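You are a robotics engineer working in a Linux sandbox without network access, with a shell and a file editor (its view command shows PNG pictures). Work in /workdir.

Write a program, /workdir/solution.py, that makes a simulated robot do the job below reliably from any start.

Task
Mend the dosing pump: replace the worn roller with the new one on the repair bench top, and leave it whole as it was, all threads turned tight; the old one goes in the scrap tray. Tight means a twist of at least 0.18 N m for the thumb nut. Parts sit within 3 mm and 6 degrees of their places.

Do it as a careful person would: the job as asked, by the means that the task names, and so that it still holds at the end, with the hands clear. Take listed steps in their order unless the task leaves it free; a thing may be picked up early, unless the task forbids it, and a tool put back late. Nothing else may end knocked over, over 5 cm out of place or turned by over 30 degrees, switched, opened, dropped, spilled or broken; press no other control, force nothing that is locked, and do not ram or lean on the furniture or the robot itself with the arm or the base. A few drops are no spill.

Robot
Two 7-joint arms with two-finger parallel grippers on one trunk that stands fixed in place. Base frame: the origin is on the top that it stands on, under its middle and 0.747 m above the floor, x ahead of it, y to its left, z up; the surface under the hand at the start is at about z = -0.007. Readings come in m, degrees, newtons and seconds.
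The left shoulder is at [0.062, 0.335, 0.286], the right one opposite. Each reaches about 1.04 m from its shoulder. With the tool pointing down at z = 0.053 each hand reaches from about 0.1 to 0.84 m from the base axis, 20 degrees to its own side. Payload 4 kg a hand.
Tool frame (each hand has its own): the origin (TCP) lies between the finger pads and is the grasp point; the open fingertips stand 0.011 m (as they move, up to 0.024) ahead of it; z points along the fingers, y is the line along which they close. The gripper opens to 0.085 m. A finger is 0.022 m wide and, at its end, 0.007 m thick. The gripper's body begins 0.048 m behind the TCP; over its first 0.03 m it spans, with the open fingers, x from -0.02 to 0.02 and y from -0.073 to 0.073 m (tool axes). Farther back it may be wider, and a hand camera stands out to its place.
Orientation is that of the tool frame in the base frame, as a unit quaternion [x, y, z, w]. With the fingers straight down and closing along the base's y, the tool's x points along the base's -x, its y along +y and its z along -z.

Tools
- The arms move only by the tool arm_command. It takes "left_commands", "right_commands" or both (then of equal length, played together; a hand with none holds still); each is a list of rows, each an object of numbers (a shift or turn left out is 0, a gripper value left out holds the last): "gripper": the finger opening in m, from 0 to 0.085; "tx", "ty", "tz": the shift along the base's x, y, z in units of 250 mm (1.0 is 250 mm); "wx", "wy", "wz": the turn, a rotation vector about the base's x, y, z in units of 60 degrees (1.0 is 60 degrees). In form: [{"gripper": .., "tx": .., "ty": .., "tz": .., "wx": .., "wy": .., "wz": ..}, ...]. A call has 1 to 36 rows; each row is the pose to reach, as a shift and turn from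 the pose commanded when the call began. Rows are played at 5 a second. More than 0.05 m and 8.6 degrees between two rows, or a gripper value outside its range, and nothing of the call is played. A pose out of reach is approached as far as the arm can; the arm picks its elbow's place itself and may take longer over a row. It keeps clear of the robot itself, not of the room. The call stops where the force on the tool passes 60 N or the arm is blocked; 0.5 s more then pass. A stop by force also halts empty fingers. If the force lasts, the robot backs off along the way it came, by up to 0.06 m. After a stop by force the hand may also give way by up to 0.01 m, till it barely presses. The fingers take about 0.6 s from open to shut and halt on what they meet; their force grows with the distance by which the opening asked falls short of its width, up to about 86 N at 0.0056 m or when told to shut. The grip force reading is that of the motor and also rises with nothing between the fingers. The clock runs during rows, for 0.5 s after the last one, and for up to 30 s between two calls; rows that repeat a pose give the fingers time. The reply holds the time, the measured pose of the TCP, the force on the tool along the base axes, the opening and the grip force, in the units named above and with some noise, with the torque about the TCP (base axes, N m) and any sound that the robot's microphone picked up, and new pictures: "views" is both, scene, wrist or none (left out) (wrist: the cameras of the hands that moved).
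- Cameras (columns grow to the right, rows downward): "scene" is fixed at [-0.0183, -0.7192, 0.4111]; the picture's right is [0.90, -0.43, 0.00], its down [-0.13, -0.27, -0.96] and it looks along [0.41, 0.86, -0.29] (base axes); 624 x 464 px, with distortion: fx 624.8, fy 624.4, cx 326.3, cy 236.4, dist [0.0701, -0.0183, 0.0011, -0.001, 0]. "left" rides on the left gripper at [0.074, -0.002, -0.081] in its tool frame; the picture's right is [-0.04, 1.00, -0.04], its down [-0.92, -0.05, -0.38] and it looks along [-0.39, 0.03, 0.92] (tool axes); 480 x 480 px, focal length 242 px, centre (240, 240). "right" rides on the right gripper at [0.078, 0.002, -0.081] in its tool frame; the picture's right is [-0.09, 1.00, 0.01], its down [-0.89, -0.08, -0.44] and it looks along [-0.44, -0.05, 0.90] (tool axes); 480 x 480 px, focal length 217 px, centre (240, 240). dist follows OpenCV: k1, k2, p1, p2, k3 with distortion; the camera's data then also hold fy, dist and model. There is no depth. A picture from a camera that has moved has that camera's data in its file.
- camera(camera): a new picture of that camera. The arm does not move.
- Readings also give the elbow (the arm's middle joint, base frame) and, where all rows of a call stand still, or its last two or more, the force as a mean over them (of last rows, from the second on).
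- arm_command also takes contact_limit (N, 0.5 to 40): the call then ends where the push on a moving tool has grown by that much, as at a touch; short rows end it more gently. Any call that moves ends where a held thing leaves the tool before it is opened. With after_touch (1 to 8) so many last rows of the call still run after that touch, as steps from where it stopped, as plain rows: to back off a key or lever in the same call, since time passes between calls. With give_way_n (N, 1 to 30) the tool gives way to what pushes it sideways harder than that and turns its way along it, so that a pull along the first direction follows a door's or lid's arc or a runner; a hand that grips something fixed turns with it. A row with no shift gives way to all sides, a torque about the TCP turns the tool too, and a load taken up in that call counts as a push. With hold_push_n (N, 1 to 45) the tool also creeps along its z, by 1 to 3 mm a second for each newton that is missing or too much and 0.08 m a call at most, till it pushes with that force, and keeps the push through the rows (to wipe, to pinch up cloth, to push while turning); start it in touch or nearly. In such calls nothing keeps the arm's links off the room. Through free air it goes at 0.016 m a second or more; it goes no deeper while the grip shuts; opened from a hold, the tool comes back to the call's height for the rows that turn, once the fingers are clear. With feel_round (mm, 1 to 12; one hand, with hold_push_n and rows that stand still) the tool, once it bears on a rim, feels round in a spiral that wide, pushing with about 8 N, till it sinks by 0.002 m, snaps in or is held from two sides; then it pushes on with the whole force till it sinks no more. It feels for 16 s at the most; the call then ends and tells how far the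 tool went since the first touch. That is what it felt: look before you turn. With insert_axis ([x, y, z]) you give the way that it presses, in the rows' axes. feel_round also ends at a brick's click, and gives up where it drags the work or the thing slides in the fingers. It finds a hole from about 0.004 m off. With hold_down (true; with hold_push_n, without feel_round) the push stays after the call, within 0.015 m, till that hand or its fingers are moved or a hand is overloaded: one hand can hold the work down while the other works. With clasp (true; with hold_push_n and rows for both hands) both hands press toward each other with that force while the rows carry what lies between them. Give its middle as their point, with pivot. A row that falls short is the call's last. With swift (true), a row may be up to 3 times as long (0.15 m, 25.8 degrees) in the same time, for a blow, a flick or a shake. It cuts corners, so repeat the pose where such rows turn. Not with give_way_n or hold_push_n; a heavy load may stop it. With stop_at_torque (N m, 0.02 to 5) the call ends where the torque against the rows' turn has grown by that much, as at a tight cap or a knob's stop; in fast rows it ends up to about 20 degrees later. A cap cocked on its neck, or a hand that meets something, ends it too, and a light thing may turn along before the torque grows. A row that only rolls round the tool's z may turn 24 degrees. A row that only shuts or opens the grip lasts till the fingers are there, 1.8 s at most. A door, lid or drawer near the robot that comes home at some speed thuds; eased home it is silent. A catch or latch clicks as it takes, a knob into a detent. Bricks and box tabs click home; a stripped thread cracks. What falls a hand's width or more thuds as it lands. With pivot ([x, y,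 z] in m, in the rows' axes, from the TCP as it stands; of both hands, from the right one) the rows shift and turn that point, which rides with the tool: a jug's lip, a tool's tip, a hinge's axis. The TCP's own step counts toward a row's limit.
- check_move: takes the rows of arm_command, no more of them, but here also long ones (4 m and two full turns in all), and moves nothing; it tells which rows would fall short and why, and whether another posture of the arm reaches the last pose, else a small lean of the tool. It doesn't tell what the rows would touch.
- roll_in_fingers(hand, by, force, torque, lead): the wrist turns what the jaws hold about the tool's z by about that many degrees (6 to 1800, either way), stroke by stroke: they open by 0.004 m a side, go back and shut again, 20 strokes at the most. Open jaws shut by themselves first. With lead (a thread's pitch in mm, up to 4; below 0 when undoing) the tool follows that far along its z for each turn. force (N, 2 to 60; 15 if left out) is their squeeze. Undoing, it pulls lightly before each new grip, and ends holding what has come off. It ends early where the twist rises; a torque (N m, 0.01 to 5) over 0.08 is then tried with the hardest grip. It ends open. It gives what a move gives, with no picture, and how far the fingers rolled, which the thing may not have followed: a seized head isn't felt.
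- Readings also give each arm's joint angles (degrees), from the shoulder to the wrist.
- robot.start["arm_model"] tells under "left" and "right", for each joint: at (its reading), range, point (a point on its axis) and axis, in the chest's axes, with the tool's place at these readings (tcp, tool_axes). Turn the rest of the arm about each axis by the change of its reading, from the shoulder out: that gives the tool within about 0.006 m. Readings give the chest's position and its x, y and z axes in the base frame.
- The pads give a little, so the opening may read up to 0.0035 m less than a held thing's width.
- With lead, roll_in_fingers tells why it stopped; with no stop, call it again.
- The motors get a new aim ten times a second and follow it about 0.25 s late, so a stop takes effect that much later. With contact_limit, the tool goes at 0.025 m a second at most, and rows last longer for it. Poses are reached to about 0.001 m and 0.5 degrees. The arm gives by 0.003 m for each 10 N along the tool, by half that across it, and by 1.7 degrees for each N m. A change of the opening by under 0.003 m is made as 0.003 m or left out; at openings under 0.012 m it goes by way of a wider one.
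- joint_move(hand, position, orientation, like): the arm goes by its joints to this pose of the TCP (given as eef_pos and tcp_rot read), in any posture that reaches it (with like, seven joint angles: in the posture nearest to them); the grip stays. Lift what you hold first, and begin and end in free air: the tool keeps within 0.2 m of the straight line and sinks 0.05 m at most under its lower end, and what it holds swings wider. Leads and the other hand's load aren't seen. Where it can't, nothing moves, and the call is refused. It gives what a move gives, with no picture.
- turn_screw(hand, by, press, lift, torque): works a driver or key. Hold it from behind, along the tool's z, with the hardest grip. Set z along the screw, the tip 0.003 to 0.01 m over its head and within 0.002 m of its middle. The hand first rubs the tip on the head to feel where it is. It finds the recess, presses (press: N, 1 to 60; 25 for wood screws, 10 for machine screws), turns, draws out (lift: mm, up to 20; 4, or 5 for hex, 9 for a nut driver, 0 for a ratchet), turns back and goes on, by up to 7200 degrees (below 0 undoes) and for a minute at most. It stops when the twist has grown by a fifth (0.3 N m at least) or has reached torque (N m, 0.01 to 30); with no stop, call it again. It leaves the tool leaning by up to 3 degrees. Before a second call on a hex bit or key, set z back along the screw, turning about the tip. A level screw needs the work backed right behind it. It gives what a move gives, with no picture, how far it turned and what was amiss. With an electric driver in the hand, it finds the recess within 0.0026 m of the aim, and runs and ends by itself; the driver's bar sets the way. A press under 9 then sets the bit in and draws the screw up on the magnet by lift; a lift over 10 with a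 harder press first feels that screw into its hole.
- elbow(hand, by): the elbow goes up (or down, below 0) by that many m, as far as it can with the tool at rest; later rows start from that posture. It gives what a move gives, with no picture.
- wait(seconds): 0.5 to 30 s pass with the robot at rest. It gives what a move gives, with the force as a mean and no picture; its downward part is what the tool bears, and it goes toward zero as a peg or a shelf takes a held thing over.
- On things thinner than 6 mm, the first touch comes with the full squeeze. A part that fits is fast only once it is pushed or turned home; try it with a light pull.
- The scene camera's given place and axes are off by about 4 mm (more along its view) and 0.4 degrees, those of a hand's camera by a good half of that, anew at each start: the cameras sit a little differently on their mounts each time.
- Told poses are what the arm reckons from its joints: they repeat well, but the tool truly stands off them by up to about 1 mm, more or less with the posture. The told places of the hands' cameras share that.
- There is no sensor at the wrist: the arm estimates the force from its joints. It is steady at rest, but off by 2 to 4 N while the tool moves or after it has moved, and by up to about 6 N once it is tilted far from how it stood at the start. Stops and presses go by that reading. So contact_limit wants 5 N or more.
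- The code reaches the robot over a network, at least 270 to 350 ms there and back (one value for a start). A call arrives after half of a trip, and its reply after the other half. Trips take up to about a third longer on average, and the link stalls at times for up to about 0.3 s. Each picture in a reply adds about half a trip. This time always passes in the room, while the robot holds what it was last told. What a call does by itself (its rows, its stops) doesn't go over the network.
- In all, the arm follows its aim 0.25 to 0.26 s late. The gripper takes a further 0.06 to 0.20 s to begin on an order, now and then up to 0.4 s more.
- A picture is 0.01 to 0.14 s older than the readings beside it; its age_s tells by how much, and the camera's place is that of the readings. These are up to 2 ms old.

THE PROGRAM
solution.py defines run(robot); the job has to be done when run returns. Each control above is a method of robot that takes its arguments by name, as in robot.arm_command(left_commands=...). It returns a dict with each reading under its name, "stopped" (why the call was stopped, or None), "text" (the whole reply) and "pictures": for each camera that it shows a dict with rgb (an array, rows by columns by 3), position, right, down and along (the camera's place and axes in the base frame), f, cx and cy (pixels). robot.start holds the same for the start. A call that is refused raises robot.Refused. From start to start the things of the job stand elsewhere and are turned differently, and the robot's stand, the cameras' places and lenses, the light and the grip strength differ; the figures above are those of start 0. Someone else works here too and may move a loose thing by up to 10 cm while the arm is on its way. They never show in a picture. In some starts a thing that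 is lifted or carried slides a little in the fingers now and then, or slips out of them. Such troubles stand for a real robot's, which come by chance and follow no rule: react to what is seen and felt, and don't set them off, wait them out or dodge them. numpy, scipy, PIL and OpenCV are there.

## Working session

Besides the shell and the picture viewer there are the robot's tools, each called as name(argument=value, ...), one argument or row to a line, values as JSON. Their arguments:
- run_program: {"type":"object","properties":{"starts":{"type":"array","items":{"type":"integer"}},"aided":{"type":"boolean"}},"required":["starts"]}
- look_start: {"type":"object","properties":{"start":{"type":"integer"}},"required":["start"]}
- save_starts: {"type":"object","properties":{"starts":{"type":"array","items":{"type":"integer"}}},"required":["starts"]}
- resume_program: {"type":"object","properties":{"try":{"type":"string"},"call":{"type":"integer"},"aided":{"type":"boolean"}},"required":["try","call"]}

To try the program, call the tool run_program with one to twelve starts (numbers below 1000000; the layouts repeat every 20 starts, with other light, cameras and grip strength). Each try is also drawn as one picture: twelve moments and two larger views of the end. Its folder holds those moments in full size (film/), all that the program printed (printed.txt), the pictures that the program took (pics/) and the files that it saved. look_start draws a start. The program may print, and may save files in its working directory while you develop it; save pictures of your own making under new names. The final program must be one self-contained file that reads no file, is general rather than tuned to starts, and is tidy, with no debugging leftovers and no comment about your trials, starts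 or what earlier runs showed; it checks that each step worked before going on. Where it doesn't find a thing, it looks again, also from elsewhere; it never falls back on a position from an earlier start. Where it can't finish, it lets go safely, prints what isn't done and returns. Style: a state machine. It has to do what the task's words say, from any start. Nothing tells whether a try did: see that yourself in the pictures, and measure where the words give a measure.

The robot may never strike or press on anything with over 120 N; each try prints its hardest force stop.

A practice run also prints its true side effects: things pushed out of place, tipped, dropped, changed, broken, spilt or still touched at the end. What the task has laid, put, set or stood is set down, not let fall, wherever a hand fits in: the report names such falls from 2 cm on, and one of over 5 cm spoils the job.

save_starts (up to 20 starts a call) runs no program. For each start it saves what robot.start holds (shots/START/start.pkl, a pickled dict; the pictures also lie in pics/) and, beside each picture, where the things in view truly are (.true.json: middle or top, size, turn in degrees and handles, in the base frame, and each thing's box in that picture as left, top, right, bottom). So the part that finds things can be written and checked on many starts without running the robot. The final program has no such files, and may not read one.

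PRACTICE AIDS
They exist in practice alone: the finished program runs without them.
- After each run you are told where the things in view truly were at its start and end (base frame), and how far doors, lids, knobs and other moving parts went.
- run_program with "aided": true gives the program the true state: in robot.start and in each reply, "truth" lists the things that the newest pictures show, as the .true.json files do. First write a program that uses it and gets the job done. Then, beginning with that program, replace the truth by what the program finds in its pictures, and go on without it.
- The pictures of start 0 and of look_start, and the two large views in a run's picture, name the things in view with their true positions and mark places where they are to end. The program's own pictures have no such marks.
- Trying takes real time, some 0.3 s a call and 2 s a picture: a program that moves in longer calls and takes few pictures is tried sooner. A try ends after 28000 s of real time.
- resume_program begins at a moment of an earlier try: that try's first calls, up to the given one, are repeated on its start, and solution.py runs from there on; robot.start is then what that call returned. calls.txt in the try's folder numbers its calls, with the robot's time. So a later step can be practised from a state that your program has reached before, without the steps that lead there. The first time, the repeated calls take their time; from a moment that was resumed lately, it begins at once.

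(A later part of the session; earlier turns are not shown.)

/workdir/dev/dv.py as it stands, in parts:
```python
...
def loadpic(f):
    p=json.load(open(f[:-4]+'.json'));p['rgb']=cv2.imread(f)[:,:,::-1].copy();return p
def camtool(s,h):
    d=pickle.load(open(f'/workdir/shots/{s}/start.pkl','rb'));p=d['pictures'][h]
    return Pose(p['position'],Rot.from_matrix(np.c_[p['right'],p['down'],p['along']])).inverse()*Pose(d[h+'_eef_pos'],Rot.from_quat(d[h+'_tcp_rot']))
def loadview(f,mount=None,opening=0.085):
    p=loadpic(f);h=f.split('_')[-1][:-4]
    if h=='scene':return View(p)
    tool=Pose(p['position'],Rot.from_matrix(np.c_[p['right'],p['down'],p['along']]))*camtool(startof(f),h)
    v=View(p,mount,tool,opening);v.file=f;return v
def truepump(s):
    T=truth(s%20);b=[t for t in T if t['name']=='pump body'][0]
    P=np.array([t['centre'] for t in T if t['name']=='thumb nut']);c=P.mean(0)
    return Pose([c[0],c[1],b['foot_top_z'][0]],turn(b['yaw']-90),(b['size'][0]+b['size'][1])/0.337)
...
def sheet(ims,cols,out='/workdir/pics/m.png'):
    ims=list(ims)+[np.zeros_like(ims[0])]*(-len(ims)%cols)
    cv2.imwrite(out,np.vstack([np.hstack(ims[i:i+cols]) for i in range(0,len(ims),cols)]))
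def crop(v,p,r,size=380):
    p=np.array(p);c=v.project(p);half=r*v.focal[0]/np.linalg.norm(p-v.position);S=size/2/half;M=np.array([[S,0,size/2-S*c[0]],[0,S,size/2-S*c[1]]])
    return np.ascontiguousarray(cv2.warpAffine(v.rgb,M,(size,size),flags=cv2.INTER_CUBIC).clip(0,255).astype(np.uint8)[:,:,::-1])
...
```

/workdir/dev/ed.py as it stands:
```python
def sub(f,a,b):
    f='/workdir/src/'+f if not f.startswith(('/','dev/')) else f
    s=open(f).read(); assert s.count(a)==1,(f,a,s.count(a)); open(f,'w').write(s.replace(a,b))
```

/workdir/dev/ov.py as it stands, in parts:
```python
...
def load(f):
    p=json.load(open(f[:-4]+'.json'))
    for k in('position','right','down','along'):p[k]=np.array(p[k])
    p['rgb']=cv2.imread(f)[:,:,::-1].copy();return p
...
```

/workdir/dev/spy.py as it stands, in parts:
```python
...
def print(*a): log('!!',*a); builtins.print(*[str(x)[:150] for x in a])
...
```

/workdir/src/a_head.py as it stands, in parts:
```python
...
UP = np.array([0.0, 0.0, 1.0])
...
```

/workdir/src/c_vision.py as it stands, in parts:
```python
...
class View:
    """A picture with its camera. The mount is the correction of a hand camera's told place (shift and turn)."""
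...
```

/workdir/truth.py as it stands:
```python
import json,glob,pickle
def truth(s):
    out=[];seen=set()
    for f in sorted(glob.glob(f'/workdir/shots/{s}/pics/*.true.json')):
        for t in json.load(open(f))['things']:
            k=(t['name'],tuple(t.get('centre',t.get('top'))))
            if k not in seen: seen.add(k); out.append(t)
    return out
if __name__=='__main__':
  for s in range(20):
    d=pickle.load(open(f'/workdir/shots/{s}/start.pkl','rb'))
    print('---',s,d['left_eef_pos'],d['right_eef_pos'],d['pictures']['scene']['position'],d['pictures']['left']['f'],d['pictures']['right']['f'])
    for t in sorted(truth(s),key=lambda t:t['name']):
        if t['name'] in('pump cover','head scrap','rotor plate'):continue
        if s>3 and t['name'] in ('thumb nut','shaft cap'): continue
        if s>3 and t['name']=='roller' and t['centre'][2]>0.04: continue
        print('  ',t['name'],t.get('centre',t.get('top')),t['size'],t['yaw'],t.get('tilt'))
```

```bash
cd /workdir && grep -E "^ = |roll<|heard|!!|wiggle|feel_round|twist|work_in|press_home| unscrew [15] " runs/013_start40/log.txt | cut -c1-200 | sed 's/ p-\?0 / /; s/ real [0-9]*//' | awk '/= pump/{k=$NF $(NF-5) $(NF-4) $(NF-3); if(k==p) next; p=k} {print}'; grep -n "turn_nut" runs/013_start40/log.txt | tail -6 | cut -c1-150; tail -3 runs/013_start40/log.txt
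```

```text
 = pump [287.2 -126.2 -0.3] y-83.85 s0.9837 [-0.2 -0.8 0.5] [-0.3 -0.0 -1.8] | true [287.0 -126.0] y-84.0 t0 z[-0.007, 0.11]
  35 unscrew 5 t80 [349.3 -119.3 126.6] h-32.3 w24.4 g52 F[-1 1 -1] T-0.04 
  47 unscrew 1 t177 [349.3 -118.8 136.5] h-47.1 w24.1 g51 F[-2 1 -2] T-0.27 
 = part thumb nut True BENCH [230.2 70.9 -6.2] y90.0 t0 ax0 | true [231.0 72.0] y-148.0 t0 z[-0.007, 0.035]
 = pump [287.0 -126.8 -6.1] y-82.77 s0.9912 [0.0 -0.5 2.1] [-0.8 -0.6 -0.5] | true [286.0 -126.0] y-83.0 t0 z[-0.007, 0.11]
  62 unscrew 5 t209 [263.1 -184.9 125.6] h-32.4 w24.4 g52 F[-1 -3 -1] T0.04 
  74 unscrew 1 t313 [263.1 -184.4 136.6] h-47.3 w24.4 g47 F[-2 0 -2] T-0.21 
 = part thumb nut True BENCH [439.8 -350.0 -6.3] y90.0 t0 ax0 | true [441.0 -350.0] y142.0 t0 z[-0.007, 0.035]
  89 unscrew 5 t342 [249.1 -76.8 129.0] h-14.9 w24.4 g46 F[-2 0 4] T0.00 
  101 unscrew 1 t438 [248.8 -77.8 136.6] h-29.7 w24.4 g52 F[-1 1 -1] T-0.13 
 = part thumb nut True BENCH [170.0 159.7 -6.2] y90.0 t0 ax0 | true [170.0 161.0] y-124.0 t0 z[-0.007, 0.035]
 = pump [286.7 -126.8 -6.1] y-81.69 s0.9912 [0.0 0.0 0.0] [-0.8 -0.6 -0.5] | true [286.0 -126.0] y-82.0 t0 z[-0.007, 0.11]
 = part cover True BENCH [300.3 -619.7 -7.6] y-174.8 t0 ax0 | true [302.0 -633.0] y-175.0 t0 z[-0.007, 0.047]
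  130 feel<draw_off 5 t496 [286.8 -127.0 136.1] h42.7 w16.8 g60 F[-2 -0 -3] T-0.25  heard: pop
 = part shaft cap True BENCH [380.3 30.9 -6.2] y90.0 t0 ax-0 | true [381.0 31.0] y-76.0 t0 z[-0.007, 0.007]
 = pump [286.6 -127.0 -6.1] y-81.71 s0.9912 [0.0 0.0 0.0] [-0.8 -0.6 -0.5] | true [286.0 -127.0] y-82.0 t0 z[-0.007, 0.11]
 = part rotor plate True BENCH [409.9 -459.7 -6.5] y-144.6 t0 ax0 | true [407.0 -455.0] y-145.0 t0 z[-0.007, 0.009]
 = part roller True ASTRAY [411.2 -190.1 -6.3] y90.0 t0 ax0 | true [412.0 -190.0] y-104.0 t0 z[-0.007, 0.019]
  181 feel<work_in<fit 30 t611 [261.3 -130.5 96.9] h8.5 w19.6 g59 F[-3 -0 1] T0.13 TOUCH28
 = seated roller True [261.8 -130.8 58.3] | true [262.0 -130.0] y-118.0 t0 z[0.058, 0.084]
 = part rotor plate True BENCH [410.1 -459.7 -6.4] y-144.5 t0 ax0 | true [407.0 -455.0] y-145.0 t0 z[-0.007, 0.009]
  194 feel<work_in<fit 26 t640 [287.0 -127.2 116.6] h43.0 w20.4 g59 F[-1 -0 3] T0.25 TOUCH23
 = seated rotor plate True [286.5 -127.2 84.1] | true [282.0 -127.0] y-82.0 t0 z[0.084, 0.1]
 = part shaft cap True BENCH [380.1 30.2 -6.2] y90.0 t0 ax-0 | true [381.0 31.0] y-76.0 t0 z[-0.007, 0.007]
  207 feel<work_in<fit 14 t664 [286.4 -127.6 130.0] h42.9 w16.4 g60 F[-1 0 2] T0.09 TOUCH11
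  208 press_home<fit 4 t665 [286.8 -127.3 129.7] h42.9 w16.4 g60 F[-4 -3 20] T0.06 
  209 press_home<fit 3 t667 [286.5 -127.5 128.6] h43.1 w16.4 g60 F[-5 -4 30] T0.11  heard: snap
  210 press_home<fit 2 t668 [286.5 -127.5 128.7] h42.9 w16.4 g59 F[0 1 1] T0.11 
 = seated shaft cap True [286.5 -127.1 101.0] | true [288.0 -126.0] y-83.0 t0 z[0.101, 0.115]
 = part cover True BENCH [300.3 -619.6 -7.8] y-174.8 t0 ax0 | true [302.0 -633.0] y-175.0 t0 z[-0.007, 0.047]
  223 feel<work_in<fit 21 t698 [286.9 -127.0 126.3] h43.1 w33.1 g58 F[-2 2 1] T0.18 TOUCH20
 = seated cover True [286.5 -127.0 67.3] | true [300.0 -124.0] y-82.0 t0 z[0.067, 0.12]
 = part thumb nut True BENCH [170.2 159.5 -6.2] y90.0 t0 ax0 | true [170.0 161.0] y-124.0 t0 z[-0.007, 0.035]
  236 feel<work_in<fit 13 t724 [246.6 -78.0 132.1] h54.1 w24.4 g58 F[-3 1 -1] T0.01 TOUCH12
 = pump [285.9 -127.0 -6.1] y-81.09 s0.9912 [0.0 0.0 7.0] [-0.8 -0.6 -0.5] | true [285.0 -127.0] y-82.0 t0 z[-0.007, 0.11]
 = seated thumb nut True [246.7 -78.4 79.1] | true [248.0 -77.0] y-147.0 t0 z[0.078, 0.119]
  250 roll<screw_on 0 t838 [246.3 -79.1 126.2] h14.9 w35.6 g0 F[-2 0 -1] T0.00 the twist at the wrist rose to the torque asked for fingers rolled: 339.0 strokes: 4
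 = pump [285.1 -128.5 -6.1] y-80.85 s0.9912 [0.0 0.0 0.0] [-0.8 -0.6 -0.5] | true [285.0 -128.0] y-81.0 t0 z[-0.007, 0.11]
 = part thumb nut True BENCH [439.8 -349.6 -6.3] y90.0 t0 ax0 | true [441.0 -350.0] y142.0 t0 z[-0.007, 0.035]
  263 feel<work_in<fit 13 t862 [262.8 -186.6 137.9] h36.3 w24.1 g51 F[-2 1 0] T0.12 TOUCH7
  264 wiggle<work_in<fit 14 t865 [262.9 -187.0 136.3] h36.3 w24.1 g52 F[-2 2 1] T0.20 
  265 feel<work_in<fit 7 t867 [262.5 -186.8 132.1] h36.3 w24.1 g51 F[-1 1 2] T0.24 TOUCH5
 = seated thumb nut True [263.1 -186.5 79.1] | true [264.0 -186.0] y-179.0 t0 z[0.078, 0.119]
  279 roll<screw_on 0 t984 [261.7 -187.7 127.4] h-0.8 w35.6 g0 F[-1 -0 -2] T0.08 the twist at the wrist rose to the torque asked for fingers rolled: 349.0 strokes: 4
 = pump [284.3 -129.7 -6.1] y-81.43 s0.9912 [0.0 0.0 0.0] [-0.8 -0.6 -0.5] | true [284.0 -129.0] y-82.0 t0 z[-0.007, 0.11]
 = part thumb nut True BENCH [230.2 71.1 -6.2] y90.0 t0 ax0 | true [231.0 72.0] y-148.0 t0 z[-0.007, 0.035]
  292 feel<work_in<fit 13 t1009 [346.1 -120.1 137.7] h37.0 w24.1 g46 F[-2 -0 -0] T0.08 TOUCH8
  293 wiggle<work_in<fit 14 t1012 [346.3 -120.1 136.3] h37.0 w24.1 g46 F[-1 -2 -2] T0.07 
  294 feel<work_in<fit 7 t1014 [346.6 -119.8 132.4] h37.0 w24.1 g46 F[-1 0 -0] T-0.04 TOUCH6
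 = pump [284.6 -129.0 -6.1] y-81.12 s0.9912 [7.0 0.0 0.0] [-0.8 -0.6 -0.5] | true [284.0 -129.0] y-81.0 t0 z[-0.007, 0.11]
 = seated thumb nut True [346.3 -119.3 79.1] | true [348.0 -119.0] y-178.0 t0 z[0.078, 0.119]
  308 roll<screw_on 0 t1128 [346.5 -119.6 125.7] h4.9 w35.6 g0 F[-2 0 -1] T0.05 the twist at the wrist rose to the torque asked for fingers rolled: 349.0 strokes: 4
 = pump [283.5 -129.2 -6.1] y-81.14 s0.9912 [0.0 0.0 0.0] [-0.8 -0.6 -0.5] | true [283.0 -129.0] y-82.0 t0 z[-0.007, 0.11]
!! The pump is mended and the worn roller is scrapped.
397:  301 turn_nut<screw_on 36 t1038 [346.9 -119.3 131.8] h121.1 p0 w32.0 g0 F[-3 1 -2] T0.03 
398:  302 turn_nut<screw_on 36 t1050 [346.7 -119.2 131.3] h121.1 p-0 w32.4 g0 F[-2 -0 -1] T-0.08 
399:  303 turn_nut<screw_on 36 t1061 [346.5 -119.3 129.5] h121.3 p-0 w32.4 g0 F[-1 -1 0] T0.09 
400:  304 turn_nut<screw_on 36 t1073 [346.1 -119.2 129.0] h121.3 p-0 w32.4 g0 F[-1 -0 -1] T0.05 
401:  305 turn_nut<screw_on 36 t1084 [346.4 -119.2 128.0] h121.2 p-0 w32.4 g0 F[-3 0 0] T-0.01 
402:  306 turn_nut<screw_on 36 t1096 [347.3 -119.4 127.1] h121.2 p-0 w32.4 g0 F[-1 -1 -1] T0.00 
# WITHDRAW thumb nut call 318 real 1529
  319 travel<withdraw 18 t1151 [355.6 -63.1 380.9] h42.5 p0 w85.2 g0 F[-1 -1 -1] T-0.26 
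!! The pump is mended and the worn roller is scrapped.
```

```bash
cd /workdir && ls runs; grep -il "rolled" runs/*/log.txt runs/*/printed.txt 2>/dev/null; grep -ih -B1 -A1 "rolled" runs/00*/log.txt runs/00*/printed.txt 2>/dev/null | cut -c1-260 | head -30
```

```text
002_start0
003_start0
004_start0
006_start0
006_start4
006_start5
006_start8
007_start4
007_start5
008_start0
008_start6
009_start1
010_start1
010_start10
010_start11
010_start12
010_start13
010_start2
010_start3
010_start7
010_start8
010_start9
011_start1
012_start24
012_start36
013_start40
013_start41
runs/008_start0/log.txt
runs/008_start6/log.txt
runs/011_start1/log.txt
runs/013_start40/log.txt
runs/013_start41/log.txt
runs/003_start0/printed.txt
r grip t=917.7/1113 [351.3, -119.3, 149.1] h145.6 p0.1 r-0.0 w24.4 gf22 F [0.5, 0.0, 3.1] Tz 0.12 q [-14, 53, -87, 114, 56, 73, 51]  ['stops so far: 1, the hardest at 60 N']
r roll t=983.0/1179 [349.7, -117.1, 149.5] h-164.8 p-0.0 r0.3 w35.6 gf0 F [-0.2, -0.3, 3.0] Tz 0.05 q [72, 24, 48, 118, -24, 48, -175]  ['stops so far: 1, the hardest at 60 N', 'fingers rolled: 1030.0', 'strokes: 6']
   TRUE thumb nut [([0.349, -0.12, 0.111], 159.0, 0), ([0.37, -0.289, 0.014], 176.0, 0), ([0.44, -0.301, 0.014], 139.0, 0)]
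--
l grip t=1003.4/1283 [543.2, -54.7, 153.2] h71.3 p-0.3 r-0.2 w24.5 gf0 F [0.9, 0.5, 2.4] Tz -0.15 q [61, 58, 60, 60, -48, 84, -84]  
l roll t=1006.0/1285 [543.2, -54.6, 153.2] h71.3 p-0.3 r-0.2 w0.0 gf42 F [0.9, 0.5, 2.3] Tz -0.12 q [61, 58, 60, 60, -48, 84, -84] the jaws are shut, and hold nothing ['fingers rolled: 0.0', 'strokes: 0', 'stopped: the jaws are shut, and hold nothing']
   TRUE thumb nut [([0.614, -0.184, 0.008], 153.0, 85), ([0.571, 0.17, 0.018], -175.0, 0), ([0.64, 0.169, 0.018], 177.0, 0)]
--
   TRUE pump body [([0.287, -0.126, 0.052], -84.0, 0)]
roll t=48.8 [ 0.3513 -0.1193  0.1242] [-0.1  0.5  0.9] w 0.0356 gf 0.7 F [ 0.2 -1.   0. ] T [0.05 0.16 0.09] None {'fingers rolled': -360.0, 'strokes': 3}
['fingers rolled: -360.0', 'strokes: 3']
   TRUE thumb nut [([0.351, -0.119, 0.093], -84.0, 0), ([0.251, -0.075, 0.094], -58.0, 0), ([0.263, -0.183, 0.092], -84.0, 0)]
   TRUE pump body [([0.287, -0.126, 0.052], -84.0, 0)]
roll t=89.0 [ 0.3512 -0.119   0.1258] [ 0.   0.8 -0.3] w 0.0356 gf 0.6 F [-0.9 -0.6  1.8] T [0.   0.   0.02] None {'fingers rolled': -360.0, 'strokes': 4}
['fingers rolled: -360.0', 'strokes: 4']
   TRUE thumb nut [([0.351, -0.119, 0.094], -84.0, 0), ([0.251, -0.075, 0.094], -58.0, 0), ([0.263, -0.183, 0.092], -84.0, 0)]
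   TRUE pump body [([0.287, -0.126, 0.052], -84.0, 0)]
roll t=128.5 [ 0.351  -0.1188  0.1275] [ 0.5  0.5 -0.8] w 0.0356 gf 0.1 F [-0.7  0.1 -0.2] T [-0.1   0.07  0.21] None {'fingers rolled': -360.0, 'strokes': 4}
['fingers rolled: -360.0', 'strokes: 4']
   TRUE thumb nut [([0.351, -0.119, 0.095], -83.0, 0), ([0.251, -0.075, 0.094], -58.0, 0), ([0.263, -0.183, 0.092], -84.0, 0)]
   TRUE pump body [([0.287, -0.126, 0.052], -84.0, 0)]
roll t=169.1 [ 0.3516 -0.1188  0.1286] [ 0.5 -0.3 -0.3] w 0.0356 gf 0.0 F [-0.5  0.6  0.1] T [ 0.07  0.09 -0.01] None {'fingers rolled': -360.0, 'strokes': 4}
['fingers rolled: -360.0', 'strokes: 4']
   TRUE thumb nut [([0.351, -0.119, 0.096], -83.0, 0), ([0.251, -0.075, 0.094], -58.0, 0), ([0.263, -0.183, 0.092], -84.0, 0)]
   TRUE pump body [([0.287, -0.126, 0.052], -84.0, 0)]
roll t=206.9 [ 0.3511 -0.119   0.1299] [ 1.  -1.1  0.8] w 0.0356 gf 0.1 F [0.3 0.8 1.2] T [-0.2   0.24 -0.03] None {'fingers rolled': -360.0, 'strokes': 4}
['fingers rolled: -360.0', 'strokes: 4']
   TRUE thumb nut [([0.351, -0.119, 0.097], -83.0, 0), ([0.251, -0.075, 0.094], -58.0, 0), ([0.263, -0.183, 0.092], -84.0, 0)]
```

```bash
cd /workdir && cat > /tmp/v.py <<'E'
exec(open('/workdir/dev/dv.py').read())
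fs=sorted(glob.glob('runs/013_start40/pics/*right.png'))
P=truepump(0)
ims=[]
for i in (2,4,7,20,21,25):
    v=loadview(fs[i]);ims.append(crop(v,P(0.05*UP),0.125,420))
v=loadview('start0/pics/000_scene.png');ims.append(crop(v,P(0.05*UP),0.125,420))
P=truepump(1);v=View(loadpic('shots/1/pics/000_scene.png'));ims.append(crop(v,P(0.05*UP),0.125,420))
sheet(ims,4)
print([t for t in truth(0) if t['name'] in('pump body','scrap tray','thumb nut')][:5])
E
python3 /tmp/v.py
```

```text
Traceback (most recent call last):
  File "/tmp/v.py", line 6, in <module>
    v=loadview(fs[i]);ims.append(crop(v,P(0.05*UP),0.125,420))
  File "<string>", line 15, in loadview
  File "<string>", line 10, in camtool
FileNotFoundError: [Errno 2] No such file or directory: '/workdir/shots/40/start.pkl'
```

View /workdir/pics/m.png

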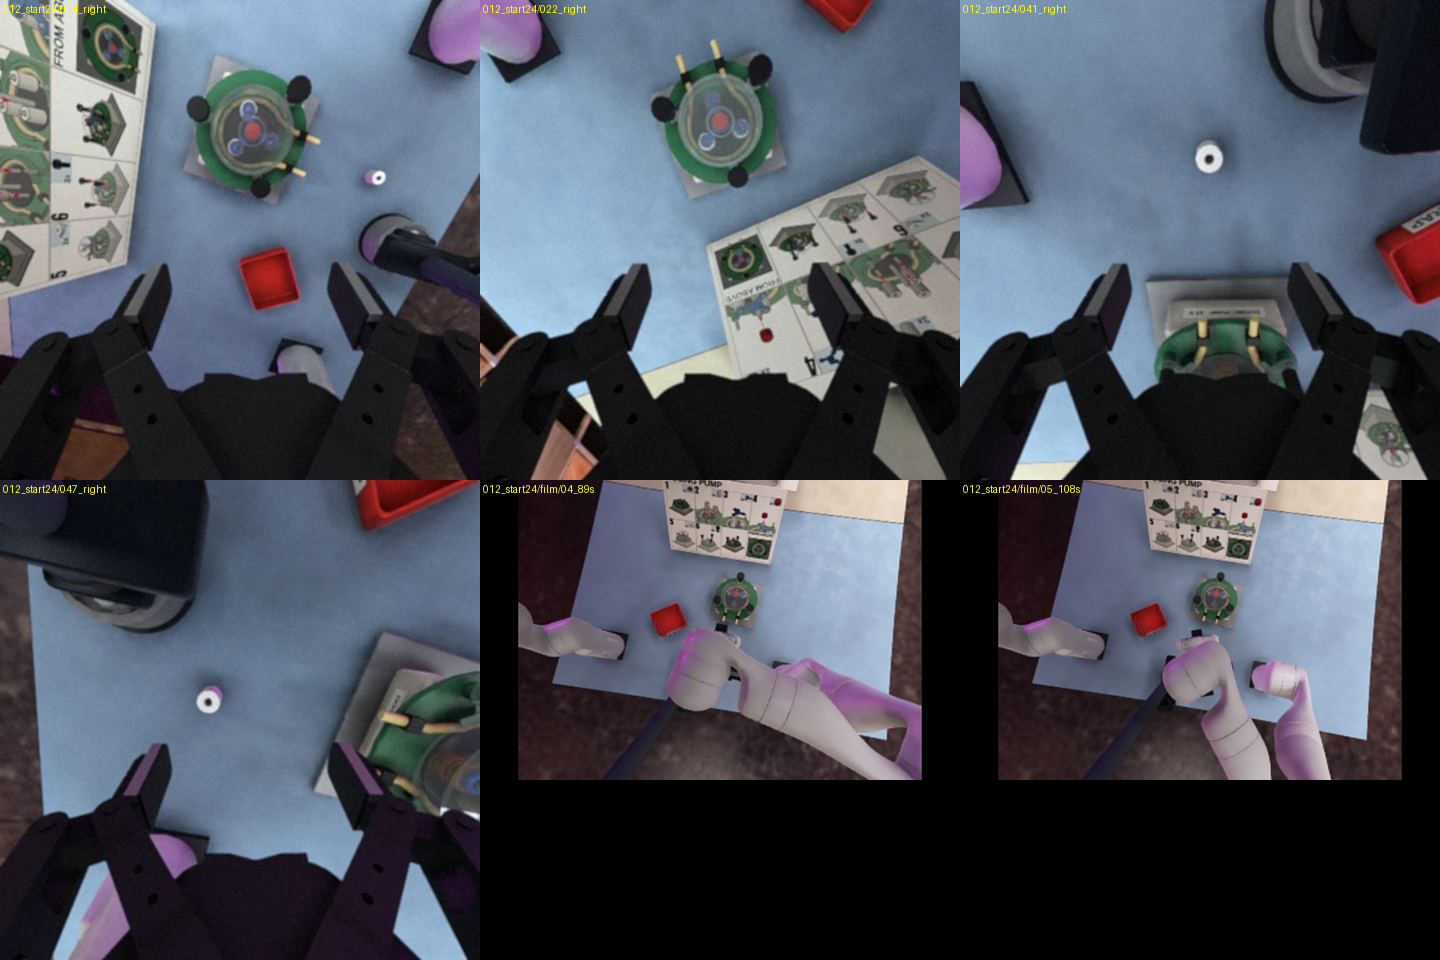

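```bash
cd /workdir && python3 - <<'E'
exec(open('dev/ed.py').read())
sub('dev/dv.py',"""    d=pickle.load(open(f'/workdir/shots/{s}/start.pkl','rb'));p=d['pictures'][h]
""","""    if not glob.glob(f'/workdir/shots/{s}/start.pkl'): s=0
    d=pickle.load(open(f'/workdir/shots/{s}/start.pkl','rb'));p=d['pictures'][h]
""")
E
python3 /tmp/v.py
```

```text
[{'name': 'thumb nut', 'centre': [0.351, -0.119, 0.092], 'size': [0.025, 0.025, 0.041], 'yaw': -84.0, 'tilt': 0, 'foot_top_z': [0.072, 0.113], 'box': [37, 0, 84, 24]}, {'name': 'thumb nut', 'centre': [0.251, -0.075, 0.094], 'size': [0.025, 0.025, 0.041], 'yaw': -58.0, 'tilt': 0, 'foot_top_z': [0.074, 0.115]}, {'name': 'thumb nut', 'centre': [0.263, -0.183, 0.092], 'size': [0.025, 0.025, 0.041], 'yaw': -84.0, 'tilt': 0, 'foot_top_z': [0.072, 0.113]}, {'name': 'pump body', 'centre': [0.287, -0.126, 0.052], 'size': [0.167, 0.17, 0.116], 'yaw': -84.0, 'tilt': 0, 'foot_top_z': [-0.007, 0.11], 'box': [14, 0, 181, 73]}, {'name': 'scrap tray', 'centre': [0.358, 0.172, 0.008], 'size': [0.114, 0.093, 0.028], 'yaw': -97.0, 'tilt': 0, 'foot_top_z': [-0.007, 0.022], 'box': [293, 0, 406, 90]}]
```

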